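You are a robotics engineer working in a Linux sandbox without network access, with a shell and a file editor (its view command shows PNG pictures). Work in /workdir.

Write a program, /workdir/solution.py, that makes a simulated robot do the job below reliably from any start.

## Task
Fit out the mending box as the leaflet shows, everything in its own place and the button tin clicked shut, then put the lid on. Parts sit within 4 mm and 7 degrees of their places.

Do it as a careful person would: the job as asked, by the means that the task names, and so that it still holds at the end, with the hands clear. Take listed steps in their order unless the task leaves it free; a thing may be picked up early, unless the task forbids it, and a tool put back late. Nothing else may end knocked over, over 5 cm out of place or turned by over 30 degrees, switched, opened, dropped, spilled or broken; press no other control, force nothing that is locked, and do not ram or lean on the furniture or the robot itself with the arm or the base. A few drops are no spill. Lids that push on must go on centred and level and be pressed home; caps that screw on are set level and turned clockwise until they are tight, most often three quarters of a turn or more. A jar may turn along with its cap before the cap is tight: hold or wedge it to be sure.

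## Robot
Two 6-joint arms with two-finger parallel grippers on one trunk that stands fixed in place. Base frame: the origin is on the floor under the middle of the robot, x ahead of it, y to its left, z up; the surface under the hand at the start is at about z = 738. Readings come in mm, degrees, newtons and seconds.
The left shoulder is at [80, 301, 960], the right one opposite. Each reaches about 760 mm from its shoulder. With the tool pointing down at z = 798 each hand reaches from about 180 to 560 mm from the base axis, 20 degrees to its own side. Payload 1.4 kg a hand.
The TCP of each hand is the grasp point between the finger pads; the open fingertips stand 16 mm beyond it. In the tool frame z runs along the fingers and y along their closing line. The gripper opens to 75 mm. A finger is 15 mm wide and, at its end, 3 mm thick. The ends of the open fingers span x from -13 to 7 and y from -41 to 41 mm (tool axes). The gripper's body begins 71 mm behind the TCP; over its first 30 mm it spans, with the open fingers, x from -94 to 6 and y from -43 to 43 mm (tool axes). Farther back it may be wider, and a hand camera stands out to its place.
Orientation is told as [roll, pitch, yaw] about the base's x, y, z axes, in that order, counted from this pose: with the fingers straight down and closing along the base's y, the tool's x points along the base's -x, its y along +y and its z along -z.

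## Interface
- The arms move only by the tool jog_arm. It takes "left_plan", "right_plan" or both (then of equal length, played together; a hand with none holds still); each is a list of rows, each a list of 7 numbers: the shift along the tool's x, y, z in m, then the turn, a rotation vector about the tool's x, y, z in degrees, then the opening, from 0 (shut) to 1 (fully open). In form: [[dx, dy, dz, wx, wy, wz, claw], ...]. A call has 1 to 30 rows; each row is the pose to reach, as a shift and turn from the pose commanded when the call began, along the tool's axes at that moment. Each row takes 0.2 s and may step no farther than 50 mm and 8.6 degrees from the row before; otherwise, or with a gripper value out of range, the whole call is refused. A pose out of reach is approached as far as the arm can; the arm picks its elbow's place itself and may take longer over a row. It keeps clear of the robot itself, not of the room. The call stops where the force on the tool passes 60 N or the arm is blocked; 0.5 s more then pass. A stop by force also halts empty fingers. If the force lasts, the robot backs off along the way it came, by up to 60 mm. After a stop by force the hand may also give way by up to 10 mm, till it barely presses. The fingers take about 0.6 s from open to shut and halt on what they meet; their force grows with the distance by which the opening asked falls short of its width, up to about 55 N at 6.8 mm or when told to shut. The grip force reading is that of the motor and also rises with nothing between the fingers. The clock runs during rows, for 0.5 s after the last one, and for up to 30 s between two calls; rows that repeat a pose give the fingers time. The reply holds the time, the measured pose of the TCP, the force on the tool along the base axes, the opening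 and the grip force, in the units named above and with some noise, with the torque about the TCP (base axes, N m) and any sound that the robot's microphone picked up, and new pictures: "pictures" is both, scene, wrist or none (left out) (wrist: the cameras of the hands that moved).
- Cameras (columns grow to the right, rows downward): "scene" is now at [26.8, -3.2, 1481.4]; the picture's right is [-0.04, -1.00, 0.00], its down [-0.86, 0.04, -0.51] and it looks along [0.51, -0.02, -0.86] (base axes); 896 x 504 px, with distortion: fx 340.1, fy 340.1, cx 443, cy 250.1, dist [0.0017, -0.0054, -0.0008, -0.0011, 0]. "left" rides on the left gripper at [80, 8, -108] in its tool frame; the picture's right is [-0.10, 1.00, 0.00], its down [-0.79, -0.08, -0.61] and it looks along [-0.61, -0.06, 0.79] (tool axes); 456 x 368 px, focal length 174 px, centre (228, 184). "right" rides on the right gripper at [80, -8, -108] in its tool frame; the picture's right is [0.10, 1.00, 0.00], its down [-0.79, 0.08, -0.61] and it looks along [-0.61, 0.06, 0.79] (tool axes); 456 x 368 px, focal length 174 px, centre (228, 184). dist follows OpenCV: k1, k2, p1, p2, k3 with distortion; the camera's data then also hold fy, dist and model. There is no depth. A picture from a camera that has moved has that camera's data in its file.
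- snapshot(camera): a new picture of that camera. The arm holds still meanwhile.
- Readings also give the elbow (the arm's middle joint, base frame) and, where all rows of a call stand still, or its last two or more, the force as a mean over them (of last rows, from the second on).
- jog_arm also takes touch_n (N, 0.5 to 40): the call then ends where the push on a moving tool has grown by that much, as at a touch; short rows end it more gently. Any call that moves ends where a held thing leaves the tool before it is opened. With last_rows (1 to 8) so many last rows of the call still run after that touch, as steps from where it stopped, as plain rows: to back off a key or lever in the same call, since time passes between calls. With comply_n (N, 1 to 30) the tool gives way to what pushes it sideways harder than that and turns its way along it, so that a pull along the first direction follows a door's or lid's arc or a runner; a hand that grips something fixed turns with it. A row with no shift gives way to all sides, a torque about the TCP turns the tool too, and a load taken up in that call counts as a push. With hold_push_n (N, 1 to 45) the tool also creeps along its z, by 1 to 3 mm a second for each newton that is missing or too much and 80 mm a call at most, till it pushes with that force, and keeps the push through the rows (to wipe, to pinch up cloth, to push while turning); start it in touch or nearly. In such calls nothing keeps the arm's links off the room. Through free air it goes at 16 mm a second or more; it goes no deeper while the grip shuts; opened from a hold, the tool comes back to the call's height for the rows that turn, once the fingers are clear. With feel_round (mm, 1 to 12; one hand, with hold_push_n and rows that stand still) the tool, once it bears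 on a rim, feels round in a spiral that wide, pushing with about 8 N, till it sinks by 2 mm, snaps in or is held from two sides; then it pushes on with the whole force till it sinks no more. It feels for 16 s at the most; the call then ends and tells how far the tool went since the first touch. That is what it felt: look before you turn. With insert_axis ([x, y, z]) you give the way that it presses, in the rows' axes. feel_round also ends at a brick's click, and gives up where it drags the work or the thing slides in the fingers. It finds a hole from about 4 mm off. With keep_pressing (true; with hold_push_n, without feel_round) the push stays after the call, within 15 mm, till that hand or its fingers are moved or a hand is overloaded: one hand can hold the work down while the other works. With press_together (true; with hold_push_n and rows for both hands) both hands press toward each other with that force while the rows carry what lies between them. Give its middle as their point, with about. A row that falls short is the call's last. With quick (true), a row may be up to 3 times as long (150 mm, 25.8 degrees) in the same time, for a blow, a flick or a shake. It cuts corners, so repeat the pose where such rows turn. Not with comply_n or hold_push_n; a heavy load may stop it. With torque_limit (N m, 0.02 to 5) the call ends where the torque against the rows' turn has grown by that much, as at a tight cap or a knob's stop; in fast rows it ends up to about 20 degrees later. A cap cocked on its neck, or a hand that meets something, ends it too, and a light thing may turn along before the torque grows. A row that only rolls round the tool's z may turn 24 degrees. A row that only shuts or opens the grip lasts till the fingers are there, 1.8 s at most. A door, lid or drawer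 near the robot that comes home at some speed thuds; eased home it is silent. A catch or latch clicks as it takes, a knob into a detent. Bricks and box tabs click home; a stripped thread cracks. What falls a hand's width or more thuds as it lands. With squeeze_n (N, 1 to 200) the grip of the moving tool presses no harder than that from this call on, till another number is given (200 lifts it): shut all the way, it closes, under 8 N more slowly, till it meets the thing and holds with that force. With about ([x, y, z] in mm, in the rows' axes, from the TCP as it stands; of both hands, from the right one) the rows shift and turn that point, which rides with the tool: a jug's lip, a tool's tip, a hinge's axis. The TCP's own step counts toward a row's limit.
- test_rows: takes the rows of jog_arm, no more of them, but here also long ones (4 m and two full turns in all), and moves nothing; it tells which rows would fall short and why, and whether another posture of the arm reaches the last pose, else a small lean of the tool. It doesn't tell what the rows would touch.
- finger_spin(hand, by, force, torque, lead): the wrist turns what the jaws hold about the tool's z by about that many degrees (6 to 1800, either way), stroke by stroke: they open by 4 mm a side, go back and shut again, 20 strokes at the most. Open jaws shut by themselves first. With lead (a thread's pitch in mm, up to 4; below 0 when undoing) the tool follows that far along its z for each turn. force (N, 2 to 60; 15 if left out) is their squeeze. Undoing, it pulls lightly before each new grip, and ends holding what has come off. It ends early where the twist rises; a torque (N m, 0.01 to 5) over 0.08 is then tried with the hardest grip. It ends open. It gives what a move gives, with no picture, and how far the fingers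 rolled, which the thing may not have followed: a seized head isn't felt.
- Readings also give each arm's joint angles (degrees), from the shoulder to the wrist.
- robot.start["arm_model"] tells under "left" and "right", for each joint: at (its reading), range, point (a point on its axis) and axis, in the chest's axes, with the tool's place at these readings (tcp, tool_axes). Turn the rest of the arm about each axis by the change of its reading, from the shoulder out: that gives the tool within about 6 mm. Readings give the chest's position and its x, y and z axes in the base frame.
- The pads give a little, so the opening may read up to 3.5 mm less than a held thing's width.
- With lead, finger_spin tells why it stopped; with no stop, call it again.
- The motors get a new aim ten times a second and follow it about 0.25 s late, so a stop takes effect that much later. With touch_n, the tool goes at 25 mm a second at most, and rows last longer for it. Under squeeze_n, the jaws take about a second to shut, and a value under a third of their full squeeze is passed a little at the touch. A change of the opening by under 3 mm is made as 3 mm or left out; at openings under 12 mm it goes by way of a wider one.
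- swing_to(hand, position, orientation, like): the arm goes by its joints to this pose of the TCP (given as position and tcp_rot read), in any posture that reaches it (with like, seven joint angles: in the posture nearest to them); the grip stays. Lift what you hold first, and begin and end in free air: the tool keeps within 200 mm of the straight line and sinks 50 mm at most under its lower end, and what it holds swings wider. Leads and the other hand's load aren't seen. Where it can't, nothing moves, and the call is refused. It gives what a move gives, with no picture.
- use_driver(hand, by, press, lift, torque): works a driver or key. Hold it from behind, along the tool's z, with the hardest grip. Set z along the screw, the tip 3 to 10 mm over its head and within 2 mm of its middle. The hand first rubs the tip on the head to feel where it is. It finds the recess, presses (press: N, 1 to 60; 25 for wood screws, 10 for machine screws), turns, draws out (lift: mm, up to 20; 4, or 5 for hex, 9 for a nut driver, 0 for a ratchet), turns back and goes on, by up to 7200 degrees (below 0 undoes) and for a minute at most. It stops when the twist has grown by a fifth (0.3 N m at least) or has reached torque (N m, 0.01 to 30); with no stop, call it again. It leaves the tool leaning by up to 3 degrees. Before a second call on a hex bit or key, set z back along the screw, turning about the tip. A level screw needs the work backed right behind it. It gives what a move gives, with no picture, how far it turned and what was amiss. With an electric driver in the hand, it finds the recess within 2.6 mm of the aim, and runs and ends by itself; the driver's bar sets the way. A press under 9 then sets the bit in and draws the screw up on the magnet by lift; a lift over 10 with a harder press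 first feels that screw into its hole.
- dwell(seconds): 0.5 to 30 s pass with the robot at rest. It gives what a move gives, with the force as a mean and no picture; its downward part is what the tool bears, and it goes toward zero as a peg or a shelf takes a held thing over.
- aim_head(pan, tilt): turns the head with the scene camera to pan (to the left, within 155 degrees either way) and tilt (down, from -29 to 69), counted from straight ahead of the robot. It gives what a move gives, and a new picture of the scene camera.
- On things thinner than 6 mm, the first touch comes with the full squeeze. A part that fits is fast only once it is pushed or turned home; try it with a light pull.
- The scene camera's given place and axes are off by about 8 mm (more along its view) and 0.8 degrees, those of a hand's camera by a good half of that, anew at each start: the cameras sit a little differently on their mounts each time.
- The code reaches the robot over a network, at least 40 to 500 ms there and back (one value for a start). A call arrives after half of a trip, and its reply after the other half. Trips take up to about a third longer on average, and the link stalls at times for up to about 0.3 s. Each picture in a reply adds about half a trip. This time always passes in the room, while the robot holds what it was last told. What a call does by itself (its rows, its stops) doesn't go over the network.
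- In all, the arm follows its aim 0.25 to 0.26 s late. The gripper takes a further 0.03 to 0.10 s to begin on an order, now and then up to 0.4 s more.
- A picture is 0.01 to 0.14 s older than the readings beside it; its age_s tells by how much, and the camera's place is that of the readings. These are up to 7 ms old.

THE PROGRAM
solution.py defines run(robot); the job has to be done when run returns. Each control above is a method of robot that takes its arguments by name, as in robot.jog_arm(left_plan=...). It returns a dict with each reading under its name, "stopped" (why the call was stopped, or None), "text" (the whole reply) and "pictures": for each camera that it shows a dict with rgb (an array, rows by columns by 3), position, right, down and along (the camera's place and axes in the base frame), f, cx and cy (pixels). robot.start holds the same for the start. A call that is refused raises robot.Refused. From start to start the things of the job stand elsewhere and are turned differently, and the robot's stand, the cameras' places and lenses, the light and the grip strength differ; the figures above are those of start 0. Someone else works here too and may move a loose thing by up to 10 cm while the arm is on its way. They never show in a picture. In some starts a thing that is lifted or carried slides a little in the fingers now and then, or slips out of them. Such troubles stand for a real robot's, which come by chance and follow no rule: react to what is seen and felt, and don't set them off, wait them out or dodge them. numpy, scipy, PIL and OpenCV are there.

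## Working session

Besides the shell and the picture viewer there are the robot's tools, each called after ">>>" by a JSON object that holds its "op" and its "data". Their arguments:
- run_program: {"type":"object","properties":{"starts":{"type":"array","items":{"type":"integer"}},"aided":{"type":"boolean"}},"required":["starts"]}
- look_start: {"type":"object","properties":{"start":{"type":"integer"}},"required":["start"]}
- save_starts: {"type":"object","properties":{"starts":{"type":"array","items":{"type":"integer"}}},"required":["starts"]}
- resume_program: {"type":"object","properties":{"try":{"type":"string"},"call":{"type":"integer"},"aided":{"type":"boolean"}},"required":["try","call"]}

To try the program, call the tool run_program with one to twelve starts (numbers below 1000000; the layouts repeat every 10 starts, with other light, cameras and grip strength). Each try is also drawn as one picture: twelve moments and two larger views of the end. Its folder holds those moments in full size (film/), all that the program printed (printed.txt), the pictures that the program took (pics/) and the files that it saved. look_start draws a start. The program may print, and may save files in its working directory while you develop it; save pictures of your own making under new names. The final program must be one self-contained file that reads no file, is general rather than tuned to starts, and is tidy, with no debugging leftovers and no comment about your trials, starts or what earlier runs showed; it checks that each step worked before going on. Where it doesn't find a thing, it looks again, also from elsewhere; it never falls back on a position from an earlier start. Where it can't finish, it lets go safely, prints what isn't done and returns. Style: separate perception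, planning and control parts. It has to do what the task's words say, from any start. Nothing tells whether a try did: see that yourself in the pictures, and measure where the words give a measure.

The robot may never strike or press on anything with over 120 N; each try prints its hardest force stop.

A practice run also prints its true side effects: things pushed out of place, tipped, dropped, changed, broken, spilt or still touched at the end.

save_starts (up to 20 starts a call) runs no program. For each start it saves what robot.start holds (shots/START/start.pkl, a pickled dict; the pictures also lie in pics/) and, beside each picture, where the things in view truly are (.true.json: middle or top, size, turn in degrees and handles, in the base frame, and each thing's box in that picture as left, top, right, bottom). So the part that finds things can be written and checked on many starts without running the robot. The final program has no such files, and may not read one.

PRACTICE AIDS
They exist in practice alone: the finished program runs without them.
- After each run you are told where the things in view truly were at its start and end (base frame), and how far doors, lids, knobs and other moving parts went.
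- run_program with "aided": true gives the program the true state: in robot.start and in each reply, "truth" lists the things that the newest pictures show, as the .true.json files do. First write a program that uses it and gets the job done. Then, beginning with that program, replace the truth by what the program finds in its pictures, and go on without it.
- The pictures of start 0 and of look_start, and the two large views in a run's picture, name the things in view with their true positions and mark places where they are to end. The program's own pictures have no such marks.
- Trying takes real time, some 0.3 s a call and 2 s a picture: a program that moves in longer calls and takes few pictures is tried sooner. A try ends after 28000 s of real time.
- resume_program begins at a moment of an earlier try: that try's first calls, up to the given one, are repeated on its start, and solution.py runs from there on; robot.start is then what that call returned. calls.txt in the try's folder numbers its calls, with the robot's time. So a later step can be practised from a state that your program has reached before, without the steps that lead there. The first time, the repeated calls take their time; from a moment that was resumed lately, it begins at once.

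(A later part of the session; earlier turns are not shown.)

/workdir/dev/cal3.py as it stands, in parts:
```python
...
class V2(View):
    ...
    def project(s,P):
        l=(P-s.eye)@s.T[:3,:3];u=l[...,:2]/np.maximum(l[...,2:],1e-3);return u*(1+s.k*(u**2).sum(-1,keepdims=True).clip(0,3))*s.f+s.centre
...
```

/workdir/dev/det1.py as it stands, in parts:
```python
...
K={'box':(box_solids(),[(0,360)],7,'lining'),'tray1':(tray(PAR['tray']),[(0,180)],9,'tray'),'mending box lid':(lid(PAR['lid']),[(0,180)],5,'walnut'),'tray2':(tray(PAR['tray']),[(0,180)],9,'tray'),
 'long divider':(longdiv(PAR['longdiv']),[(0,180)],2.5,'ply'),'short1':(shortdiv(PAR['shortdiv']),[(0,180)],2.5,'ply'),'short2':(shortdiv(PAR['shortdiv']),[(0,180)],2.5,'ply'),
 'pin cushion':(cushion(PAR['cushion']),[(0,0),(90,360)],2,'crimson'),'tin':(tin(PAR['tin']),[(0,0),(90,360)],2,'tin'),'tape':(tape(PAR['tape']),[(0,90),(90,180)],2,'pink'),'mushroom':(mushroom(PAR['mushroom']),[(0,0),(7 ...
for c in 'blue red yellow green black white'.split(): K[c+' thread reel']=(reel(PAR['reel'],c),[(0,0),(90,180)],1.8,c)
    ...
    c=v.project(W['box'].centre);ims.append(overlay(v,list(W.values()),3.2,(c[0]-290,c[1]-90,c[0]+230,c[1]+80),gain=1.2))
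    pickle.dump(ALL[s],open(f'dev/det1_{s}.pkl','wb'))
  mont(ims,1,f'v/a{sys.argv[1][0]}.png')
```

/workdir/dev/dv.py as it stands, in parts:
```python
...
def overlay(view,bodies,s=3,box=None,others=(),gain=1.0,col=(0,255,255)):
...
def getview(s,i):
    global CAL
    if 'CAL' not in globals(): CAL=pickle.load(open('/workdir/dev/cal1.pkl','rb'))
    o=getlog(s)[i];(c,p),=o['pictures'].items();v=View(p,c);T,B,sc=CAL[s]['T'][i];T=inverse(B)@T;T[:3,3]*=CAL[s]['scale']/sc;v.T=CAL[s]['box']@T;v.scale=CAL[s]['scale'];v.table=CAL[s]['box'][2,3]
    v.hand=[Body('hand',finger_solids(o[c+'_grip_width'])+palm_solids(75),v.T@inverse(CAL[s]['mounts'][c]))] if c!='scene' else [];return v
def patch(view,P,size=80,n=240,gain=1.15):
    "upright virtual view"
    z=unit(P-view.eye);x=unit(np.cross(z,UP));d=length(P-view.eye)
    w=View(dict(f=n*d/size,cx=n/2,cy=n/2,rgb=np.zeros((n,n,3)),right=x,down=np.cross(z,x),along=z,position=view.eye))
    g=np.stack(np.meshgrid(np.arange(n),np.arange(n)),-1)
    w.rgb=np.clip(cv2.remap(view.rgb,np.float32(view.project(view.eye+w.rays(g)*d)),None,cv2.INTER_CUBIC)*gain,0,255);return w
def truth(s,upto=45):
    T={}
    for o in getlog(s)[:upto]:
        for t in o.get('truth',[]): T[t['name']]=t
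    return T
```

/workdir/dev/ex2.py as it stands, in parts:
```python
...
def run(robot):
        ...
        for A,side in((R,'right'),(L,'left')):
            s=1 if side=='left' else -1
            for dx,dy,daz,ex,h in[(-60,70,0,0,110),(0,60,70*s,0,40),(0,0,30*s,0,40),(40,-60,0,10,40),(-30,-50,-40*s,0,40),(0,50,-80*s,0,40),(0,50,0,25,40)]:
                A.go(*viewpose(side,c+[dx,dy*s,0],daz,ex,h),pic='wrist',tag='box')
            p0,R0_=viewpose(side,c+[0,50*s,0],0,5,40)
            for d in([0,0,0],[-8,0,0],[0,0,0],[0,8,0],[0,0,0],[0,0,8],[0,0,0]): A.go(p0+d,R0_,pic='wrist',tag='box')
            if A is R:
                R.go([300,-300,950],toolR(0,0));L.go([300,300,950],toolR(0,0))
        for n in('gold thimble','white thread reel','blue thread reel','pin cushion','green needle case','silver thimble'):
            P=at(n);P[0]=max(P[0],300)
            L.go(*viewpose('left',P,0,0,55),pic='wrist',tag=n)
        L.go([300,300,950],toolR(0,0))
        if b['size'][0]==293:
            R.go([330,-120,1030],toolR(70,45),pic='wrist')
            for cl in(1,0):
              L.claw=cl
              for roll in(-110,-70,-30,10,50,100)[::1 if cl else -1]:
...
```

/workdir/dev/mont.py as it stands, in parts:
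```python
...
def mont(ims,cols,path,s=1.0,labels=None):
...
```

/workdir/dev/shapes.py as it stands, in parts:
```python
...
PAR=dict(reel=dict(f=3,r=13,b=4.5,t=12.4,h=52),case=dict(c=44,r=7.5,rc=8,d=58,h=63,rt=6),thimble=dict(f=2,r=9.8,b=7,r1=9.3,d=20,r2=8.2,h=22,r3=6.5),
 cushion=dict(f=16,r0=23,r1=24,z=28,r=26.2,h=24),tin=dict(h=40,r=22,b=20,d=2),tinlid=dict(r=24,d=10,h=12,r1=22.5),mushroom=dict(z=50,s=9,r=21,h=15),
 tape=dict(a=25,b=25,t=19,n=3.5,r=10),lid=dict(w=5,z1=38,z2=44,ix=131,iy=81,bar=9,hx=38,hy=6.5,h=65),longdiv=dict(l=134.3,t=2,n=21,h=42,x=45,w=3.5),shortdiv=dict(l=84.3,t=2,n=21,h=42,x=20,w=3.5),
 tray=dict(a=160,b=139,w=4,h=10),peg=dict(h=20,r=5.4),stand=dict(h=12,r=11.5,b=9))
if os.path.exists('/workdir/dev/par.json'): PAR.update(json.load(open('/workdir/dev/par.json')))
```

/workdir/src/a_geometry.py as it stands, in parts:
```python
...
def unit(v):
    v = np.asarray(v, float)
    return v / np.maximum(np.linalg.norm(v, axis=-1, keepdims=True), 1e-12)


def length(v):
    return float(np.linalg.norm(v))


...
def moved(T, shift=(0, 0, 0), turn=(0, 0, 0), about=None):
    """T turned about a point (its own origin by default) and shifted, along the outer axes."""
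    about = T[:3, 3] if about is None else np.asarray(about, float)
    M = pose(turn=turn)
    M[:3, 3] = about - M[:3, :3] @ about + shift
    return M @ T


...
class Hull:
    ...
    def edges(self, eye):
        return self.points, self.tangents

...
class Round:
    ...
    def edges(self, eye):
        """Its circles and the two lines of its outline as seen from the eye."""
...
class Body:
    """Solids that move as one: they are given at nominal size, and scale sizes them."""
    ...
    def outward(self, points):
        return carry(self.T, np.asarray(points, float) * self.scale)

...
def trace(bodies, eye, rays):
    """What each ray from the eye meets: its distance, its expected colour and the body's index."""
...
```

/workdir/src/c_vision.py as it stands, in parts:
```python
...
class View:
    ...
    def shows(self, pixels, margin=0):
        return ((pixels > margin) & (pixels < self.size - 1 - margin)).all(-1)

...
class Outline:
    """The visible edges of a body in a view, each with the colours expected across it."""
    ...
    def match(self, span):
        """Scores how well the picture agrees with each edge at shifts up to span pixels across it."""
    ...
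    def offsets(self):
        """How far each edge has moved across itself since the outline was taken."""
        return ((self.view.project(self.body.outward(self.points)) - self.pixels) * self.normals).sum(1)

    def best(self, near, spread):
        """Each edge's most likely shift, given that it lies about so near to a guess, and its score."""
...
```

View /workdir/start0/pics/000_scene.png

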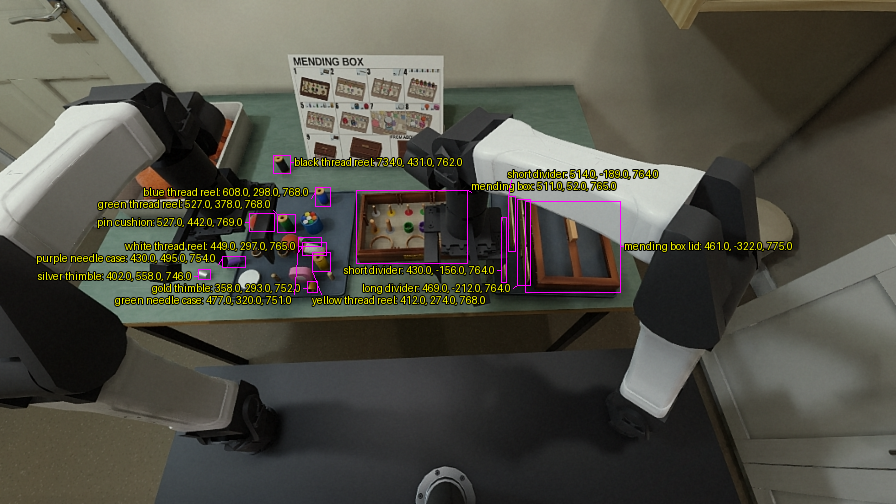

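```bash
cd /workdir && sed -n 45,71p dev/boxfit.py; cat dev/mont.py; cat > dev/t1.py <<'E'
exec(open('/workdir/dev/dv.py').read())
for g,S in(('a',range(5)),('b',range(5,10))):
    ims=[]
    for s in S:
        v=getview(s,5);c=v.project(CAL[s]['box'][:3,3]);ims.append(overlay(v,[],3.2,(c[0]-290,c[1]-90,c[0]+230,c[1]+70),gain=1.2))
    mont(ims,1,f'v/{g}.png')
E
python dev/t1.py; git status --short | head; ls -a
```

```text
        J=np.vstack(Js);st=np.zeros(J.shape[1]);pri=np.r_[1/sg**2,np.tile(1/ps**2,nv+1)];cur=np.r_[p-p0,xs.ravel()]
        for sp in np.geomspace(span*.8,.45,8):
            W=[];Y=[]
            for o,j in zip(O,Js):
                now=j@st;y,sc=o.best(now,sp);Y.append(y);W.append(np.clip((sc-.3)/.5,0,1)**2/(1+((y-now)/sp/1.5)**2)**2/sp**2)
            W=np.concatenate(W);Y=np.concatenate(Y);st=np.linalg.solve(J.T@(J*W[:,None])+np.diag(pri),J.T@(W*Y)-pri*cur)
        p=p+st[:n];d=st[n:].reshape(-1,6);xs+=d
        for v,e in zip(views+[body],d): v.T=moved(v.T,e[:3],e[3:])
        print(span,len(Y),'inl',np.mean(abs(Y-J@st)<.7).round(3),end=' | ')
    print();P=dict(zip(keys,p.round(2).tolist()));return P,Body('b',make(P),body.T,scale)
if __name__=='__main__':
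    log=pickle.load(open('runs/003_start3/log.pkl','rb'))
    box=Body('b',boxsolids(P0),pose((407,14,743),(0,0,-109)),1.012)
    views=[]
    for i in (3,5,6,8,12,13,14,15,16,17,18,26,27,28,29,36):
        (c,pic),=log[i]['pictures'].items();v=View(pic);v.i=i;v.side=c;v.rel=None
        if c!='scene': H=tcp(log[i],c);v.rel=inverse(v.T)@H;v.hand=Body('hand',crude_hand(log[i][c+'_grip_width']));W=carry(H,(-44,0,-166))
        else: W=v.eye.copy()
        oth=lambda v:[v.hand.at(v.T@v.rel)] if v.rel is not None else []
        def arr(x): v.T=moved(v.told,(0,0,0),x,W)
        t=time.time();b=search(arr,grid(*[(7,.7) if c!='scene' else (2,.25)]*3),(v,box,oth(v)));t1=time.time();T1=v.T
        def arr(x): v.T=moved(T1,x[:3]*8,x[3:]*2,W)
        x,C,O=fit(arr,6,lambda:[(v,box,oth(v))],(6,4,2))
        print(i,c,b,difference(v.T,v.told),len(O[0]),round(O[0].agreement(),2),round(t1-t,2),round(time.time()-t1,2));views.append(v)
    P,box=multi(views,boxsolids,P0,{'*':4},box.T,1.012,oth,(5,5,4,3,3,2,2,2),freepose=False)
    print(P);pickle.dump((P,{v.i:v.T for v in views}),open('dev/box.pkl','wb'))
    mont([overlay(v,[box],3.5,(0,0,456,250),oth(v)) for v in views if v.i in(15,17)],1,'v/a.png')
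import cv2,numpy as np,pickle,sys
def mont(ims,cols,path,s=1.0,labels=None):
    out=[]
    for i,im in enumerate(ims):
        im=cv2.resize(np.ascontiguousarray(im[...,::-1]),None,fx=s,fy=s,interpolation=cv2.INTER_CUBIC if s>1 else cv2.INTER_AREA)
        if labels: cv2.putText(im,str(labels[i]),(3,14),0,.5,(0,255,255),1)
        out.append(im)
    H=max(i.shape[0] for i in out);W=max(i.shape[1] for i in out)
    out=[cv2.copyMakeBorder(i,0,H-i.shape[0],0,W-i.shape[1],0) for i in out]
    while len(out)%cols: out.append(out[0]*0)
    cv2.imwrite(path,np.vstack([np.hstack(out[i:i+cols]) for i in range(0,len(out),cols)]))
.
..
.gitignore
crop.py
dev
pics
runs
shots
solution.py
src
start0
vbash: git: command not found
```

View /workdir/v/a.png

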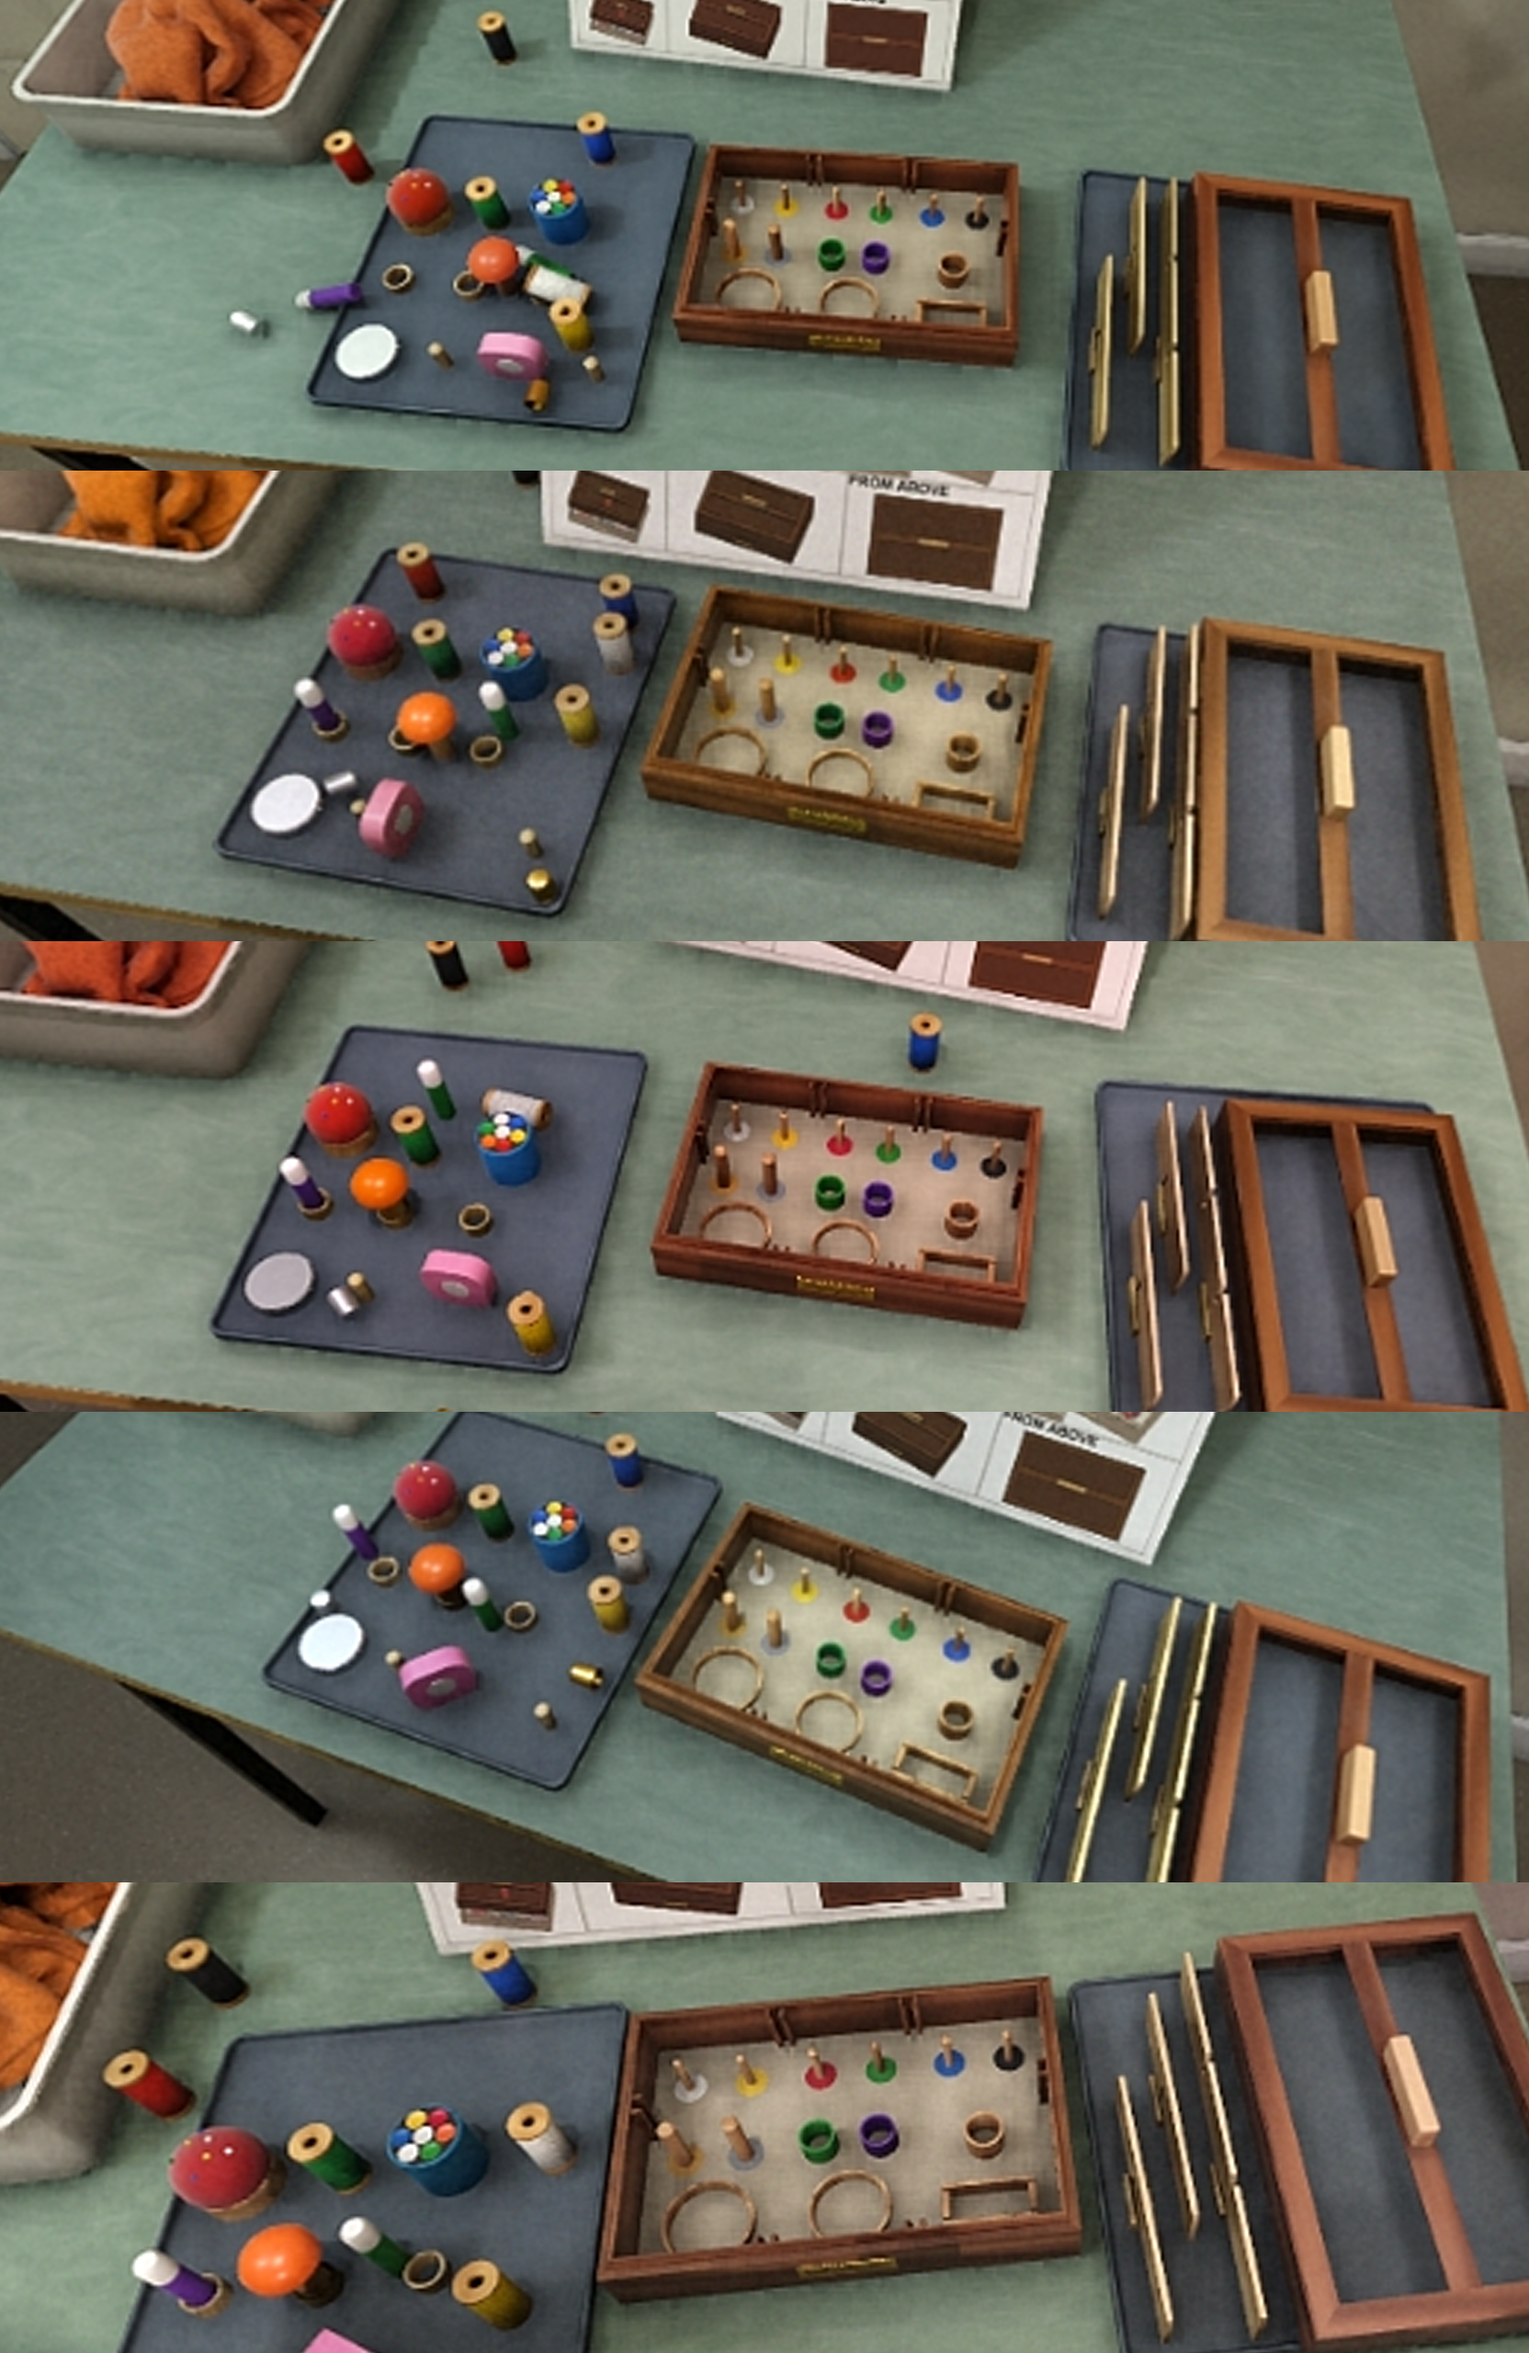

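View /workdir/v/b.png

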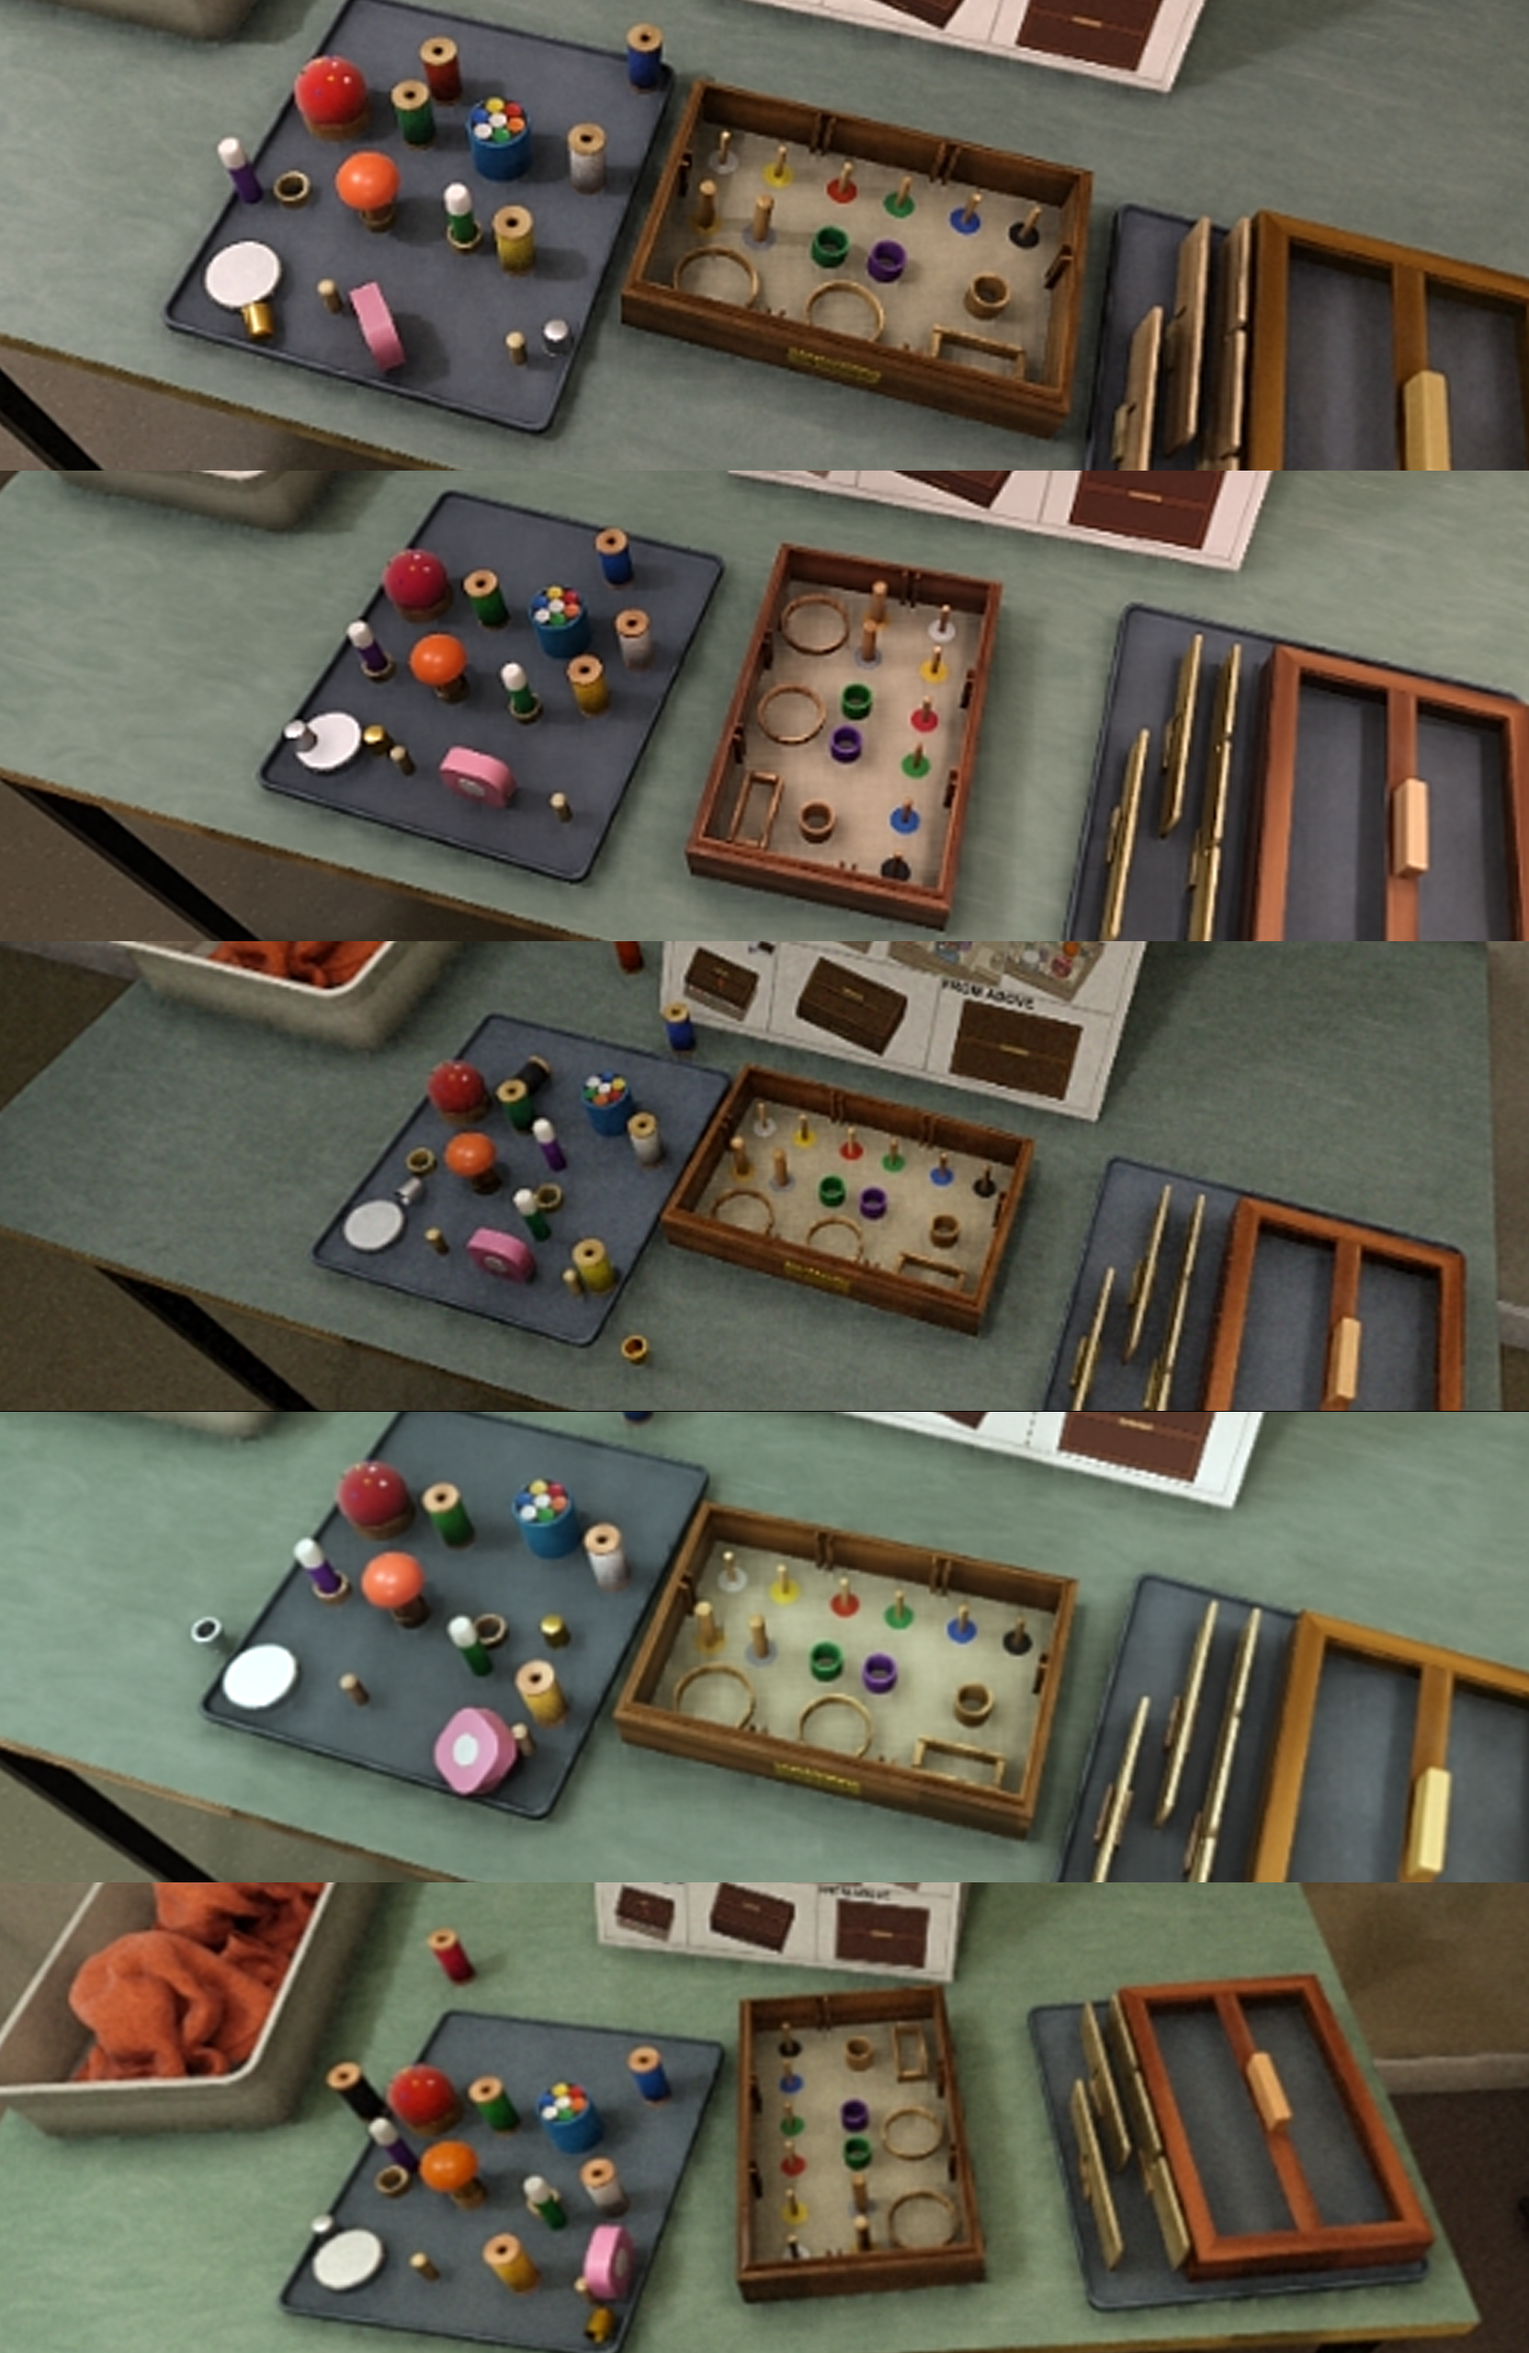

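```bash
cd /workdir && cat > dev/t1.py <<'E'
exec(open('/workdir/dev/det1.py').read().split("if __name__")[0])
names=['green thread reel','purple needle case','gold thimble','pin cushion','tin','tinlid','mushroom','tape']
rows={n:[] for n in names}
for s in (0,1,2,3,5,6,7,8):
    D=pickle.load(open(f'dev/det1_{s}.pkl','rb'));V=[getview(s,i) for i in range(39,45)]
    for n in names:
        b=Body(n,K[n][0],D[n],V[0].scale);c=b.centre;best=None
        for v in V:
            if not v.shows(v.project(c),25): continue
            w=b.outward(b.corners);free=np.mean(trace(v.hand,v.eye,unit(w-v.eye))[2]<0)
            r=unit(c-v.eye);sc=free**3/((c-v.eye)@v.T[:3,2])*(1.25+r[2])
            if best is None or sc>best[0]: best=(sc,v)
        rows[n].append(patch(best[1],c,b.reach*2.3,190,1.25).rgb.astype(np.uint8))
mont(sum(rows.values(),[]),8,'v/a.png')
E
python dev/t1.py
```

```text
(no output)
```

View /workdir/v/a.png

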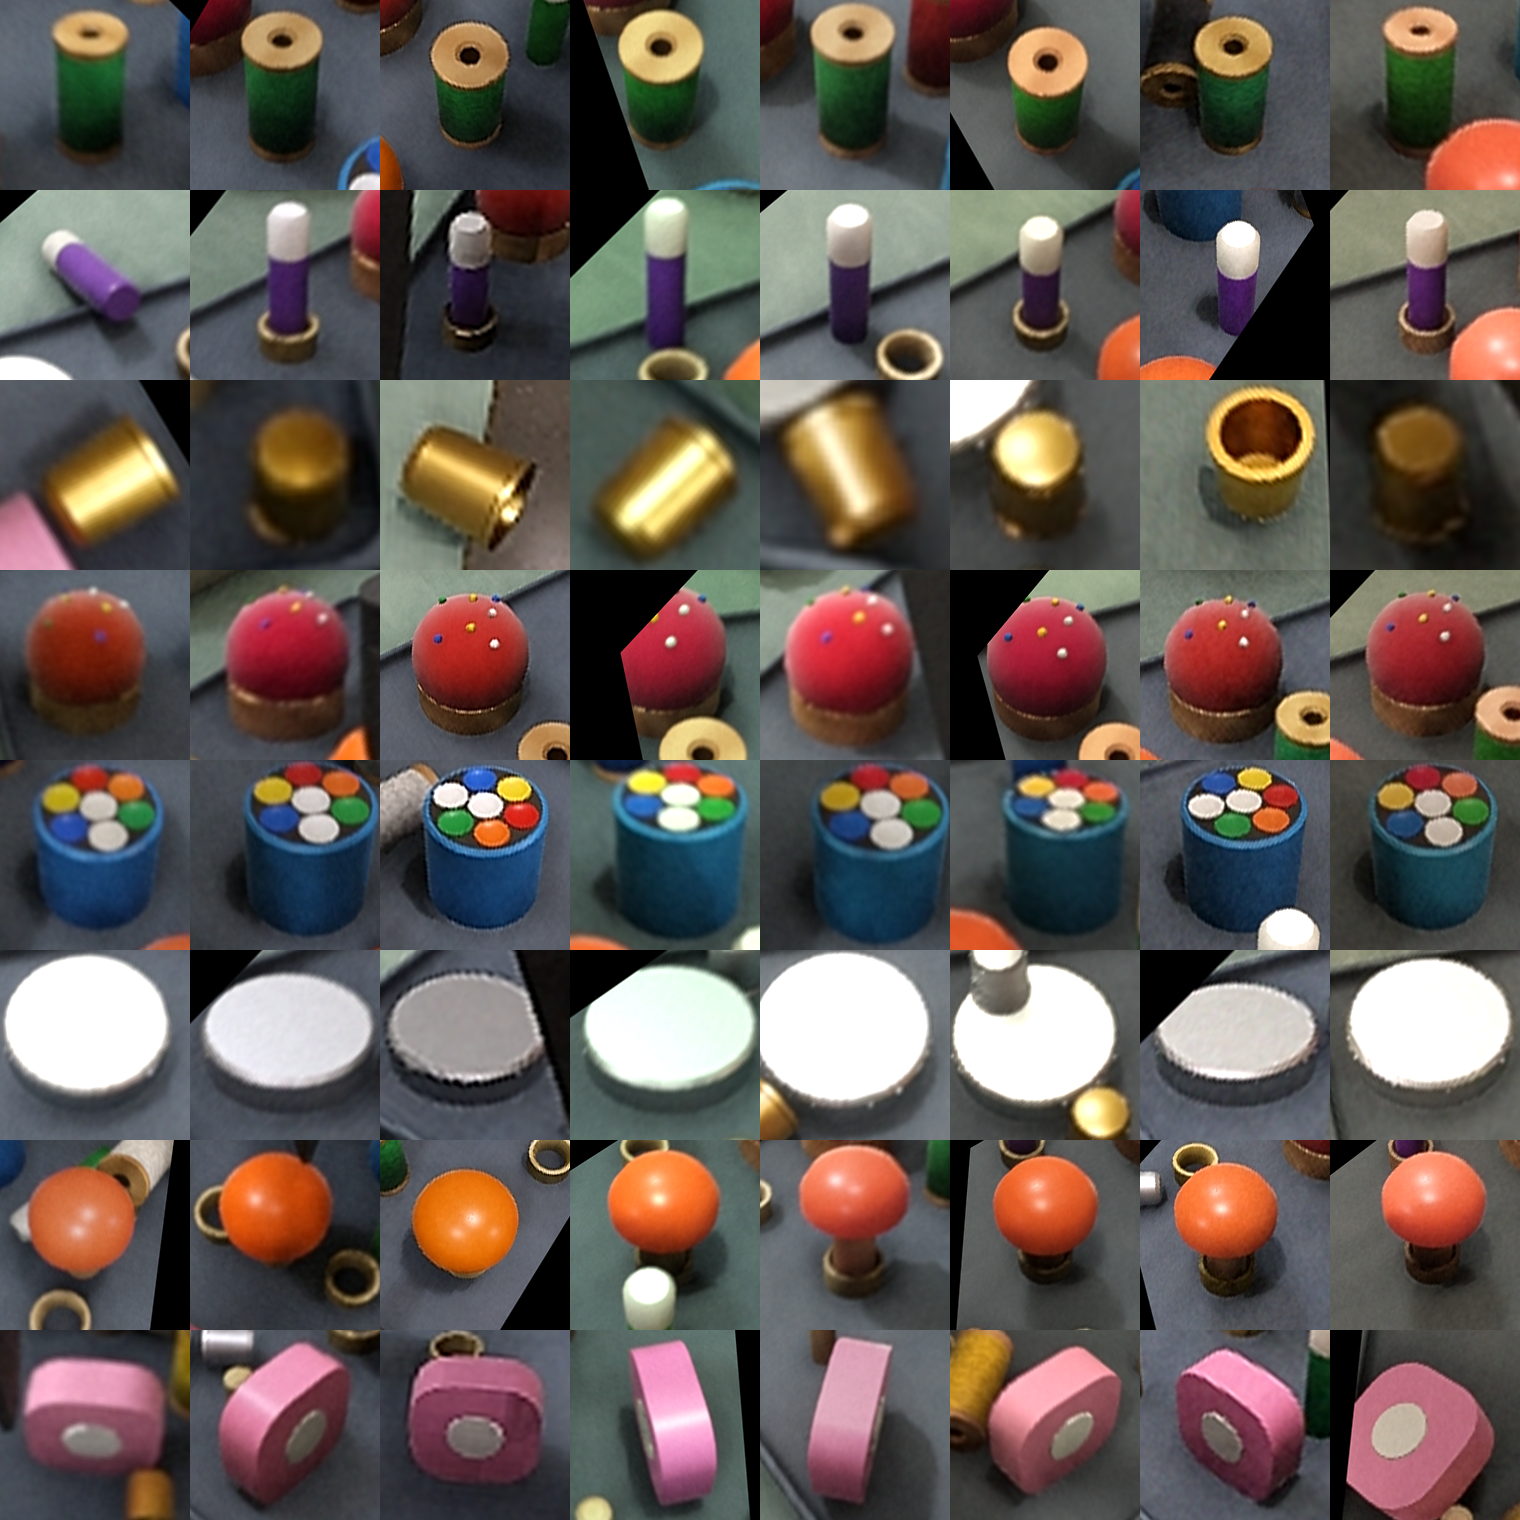

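```bash
cd /workdir && cat > dev/fit2.py <<'E'
exec(open('/workdir/dev/det1.py').read().split("if __name__")[0])
import scipy.sparse as sps
def bundle(items,PARS,spans,sig=2.5,camsig=(1.5,.4),fixed=()):
    "items: dict(kind,arg,T,scale,views,group); views have .hand,.fix"
    keys=[(k,q) for k in sorted({i['kind'] for i in items}) for q in PARS[k] if (k,q) not in fixed];n=len(keys)+1
    views=list({id(v):v for i in items for v in i['views']}.values());vi={id(v):k for k,v in enumerate(views)}
    N=n+6*len(views)+6*len(items);cur=np.zeros(N)
    pri=np.r_[[1/sig**2]*(n-1),1/3**2,np.concatenate([1/np.repeat(camsig,3)**2*(400 if v.camera=='scene' else 1) for v in views]),np.concatenate([1/np.array(i.get('sig',[9,9,.3,.2,.2,30.]))**2 for i in items])]
    for span in spans:
        cache={}
        def body(it,q=None):
            key=(it['kind'],it['arg'],q)
            if key not in cache:
                p=dict(PARS[it['kind']])
                if q: p[q]+=1e-5
                cache[key]=Body('x',globals()[it['kind']](p,it['arg']))
            b=cache[key].at(it['T']);b.scale=it['scale'];b.name=id(it);return b
        O=[];Js=[]
        for ii,it in enumerate(items):
            b=body(it);oth=[body(j) for j in items if j['group']==it['group']];c=b.centre
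            for v in it['views']:
                o=Outline(v,b,oth+v.hand)
                if len(o)<10: continue
                o.match(span);J=np.zeros((len(o),N))
                for k,(kk,q) in enumerate(keys):
                    if kk!=it['kind']: continue
                    bb=body(it,q);Q=bb.edges(v.eye)[0]
                    if len(Q)>o.index.max():
                        d=((v.project(bb.outward(Q[o.index]))-o.pixels)*o.normals).sum(1)/1e-5;J[:,k]=np.where(abs(d)<30,d,0)
                Tv=v.T;Tb=b.T
                for k,e in enumerate(np.eye(6)*1e-4):
                    v.T=moved(Tv,e[:3],e[3:]);J[:,n+6*vi[id(v)]+k]=o.offsets()/1e-4;v.T=Tv
                    b.T=moved(Tb,e[:3],e[3:],c);J[:,n+6*len(views)+6*ii+k]=o.offsets()/1e-4;b.T=Tb
                J[:,n-1]=J[:,n+6*len(views)+6*ii+2]
                O.append(o);Js.append(sps.csr_matrix(J))
        J=sps.vstack(Js).tocsr();st=np.zeros(N)
        for sp in np.geomspace(span*.8,.45,8):
            W=[];Y=[]
            for o,j in zip(O,Js):
                now=j@st;y,sc=o.best(now,sp);Y.append(y);W.append(np.clip((sc-.3)/.5,0,1)**2/(1+((y-now)/sp/1.5)**2)**2/sp**2)
            W=np.concatenate(W);Y=np.concatenate(Y);st=np.linalg.solve((J.T@sps.diags(W)@J).toarray()+np.diag(pri),J.T@(W*Y)-pri*cur)
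        cur+=st
        for (k,q),e in zip(keys,st): PARS[k][q]=round(float(PARS[k][q]+e),2)
        for v,e in zip(views,st[n:].reshape(-1,6)): v.T=moved(v.T,e[:3],e[3:])
        for it,e in zip(items,st[n+6*len(views):].reshape(-1,6)): it['T']=moved(it['T'],e[:3]+UP*st[n-1],e[3:],body(it).centre)
        print(span,len(Y),'inl',np.mean(abs(Y-J@st)<.7).round(3),'dz',cur[n-1].round(2),flush=True)
    cache={}
    for it in items: it['body']=body(it)
if __name__=='__main__':
    PAR['tin']['h']=48;PAR['case']['c']=41
    kinds={'green thread reel':('reel','green'),'yellow thread reel':('reel','yellow'),'purple needle case':('case','purple'),'green needle case':('case','green'),'gold thimble':('thimble','gold'),'pin cushion':('cushion',0),'tin':('tin',0),'tinlid':('tinlid',0),'mushroom':('mushroom',0),'tape':('tape',0)}
    items=[]
    for s in (1,2,3,5,6,7,8,9):
        D=pickle.load(open(f'dev/det1_{s}.pkl','rb'));V=[getview(s,i) for i in (5,*range(39,45))];T=truth(s,6);T2=truth(s)
        for n,(k,a) in kinds.items():
            b=Body(n,K[n][0],D[n],V[0].scale);c=b.centre
            if n in T and (length((c-T[n]['centre'])[:2])>7 or length(np.subtract(T[n]['centre'],T2[n]['centre']))>1): continue
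            if b.foot<V[0].table+3: continue
            items.append(dict(kind=k,arg=a,T=D[n],scale=b.scale,group=s,name=n,views=[v for v in V if v.shows(v.project(c),10)]))
    bundle(items,PAR,(6,5,5,4,3,3,2,2),fixed=[('tape','n')])
    for k in {k for k,a in kinds.values()}: print(k,PAR[k])
    json.dump(PAR,open('dev/par.json','w'));pickle.dump([{k:i[k] for k in('name','group','T')}|{'views':[v.T for v in i['views']]} for i in items],open('dev/fit2.pkl','wb'))
    ims=[]
    for n in ['green thread reel','purple needle case','gold thimble','pin cushion','tin','tinlid','mushroom','tape']:
        row=[]
        for it in [i for i in items if i['name']==n][:5]:
            b=it['body'];c=b.centre;w=b.outward(b.corners)
            v=max(it['views'],key=lambda v:np.mean(trace(v.hand,v.eye,unit(w-v.eye))[2]<0)**3/((c-v.eye)@v.T[:3,2])*(1.25+unit(c-v.eye)[2])*v.shows(v.project(c),30))
            row.append(overlay(patch(v,c,b.reach*2.3,200,1.25),[b],1))
        ims+=(row+[row[0]*0]*5)[:5]
    mont(ims,5,'v/a.png')
E
time python dev/fit2.py; python - <<'E'
import json,glob,numpy as np
R={}
for f in glob.glob('/workdir/shots/*/pics/*.true.json'):
    s=f.split('/')[3];L=json.load(open(f));L=L if isinstance(L,list) else L.get('things',L)
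    for t in L: R.setdefault(s,{})[t['name']]=t
S={}
for s,T in R.items():
    k=T['mending box']['size'][0]/290
    for n,t in T.items():
        if 'size' in t and abs(t.get('tilt',0))<3: S.setdefault(n,[]).append(np.array(t['size'])/k)
for n,v in S.items(): print(n,len(v),np.mean(v,0).round(1),np.std(v,0).round(1))
E
```

```text
6 32350 inl 0.557 dz 3.48
5 32061 inl 0.618 dz 3.81
5 32064 inl 0.623 dz 3.95
4 31916 inl 0.625 dz 4.08
3 32407 inl 0.629 dz 4.07
3 31720 inl 0.627 dz 4.12
2 31627 inl 0.637 dz 4.14
2 31556 inl 0.636 dz 4.12
reel {'f': 1.6, 'r': 12.93, 'b': 3.04, 't': 12.37, 'h': 49.43}
tape {'a': 26.08, 'b': 24.36, 't': 18.26, 'n': 3.5, 'r': 11.25}
thimble {'f': 0.47, 'r': 8.34, 'b': 5.35, 'r1': 9.46, 'd': 20.84, 'r2': 8.22, 'h': 21.86, 'r3': 7.18}
tinlid {'r': 26.31, 'd': 10.55, 'h': 12.26, 'r1': 24.77}
mushroom {'z': 47.94, 's': 12.26, 'r': 22.22, 'h': 14.75}
cushion {'f': 17.16, 'r0': 24.34, 'r1': 24.61, 'z': 26.72, 'r': 26.05, 'h': 22.61}
case {'c': 44.96, 'r': 7.65, 'rc': 8.52, 'd': 56.05, 'h': 61.82, 'rt': 6.4}
tin {'h': 43.48, 'r': 22.44, 'b': 19.43, 'd': -1.82}
mending box 20 [290.  189.9  58.1] [0.  0.2 0.3]
long divider 20 [269.    4.1  42. ] [0.4 0.2 0.2]
short divider 20 [169.1   4.1  42. ] [0.3 0.2 0.2]
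mending box lid 20 [290.  189.9  65. ] [0.  0.2 0.3]
white thread reel 17 [26.1 26.1 51.9] [0.2 0.2 0.4]
yellow thread reel 20 [26.1 26.1 51.9] [0.2 0.2 0.4]
red thread reel 20 [26.1 26.1 51.9] [0.2 0.2 0.4]
green thread reel 20 [26.1 26.1 51.9] [0.2 0.2 0.4]
blue thread reel 20 [26.1 26.1 51.9] [0.2 0.2 0.4]
black thread reel 18 [26.1 26.1 51.9] [0.2 0.2 0.4]
silver thimble 10 [19.8 18.8 22.1] [0.2 0.2 0.3]
green needle case 19 [15.9 15.9 63.1] [0.2 0.2 0.2]
purple needle case 18 [15.9 15.9 63.2] [0.2 0.2 0.2]
pin cushion 20 [52.5 52.5 54.5] [0.2 0.2 0.2]
gold thimble 6 [20.  18.9 22. ] [0.1 0.1 0. ]
real	0m19.564s
user	0m19.190s
sys	0m0.382s
```

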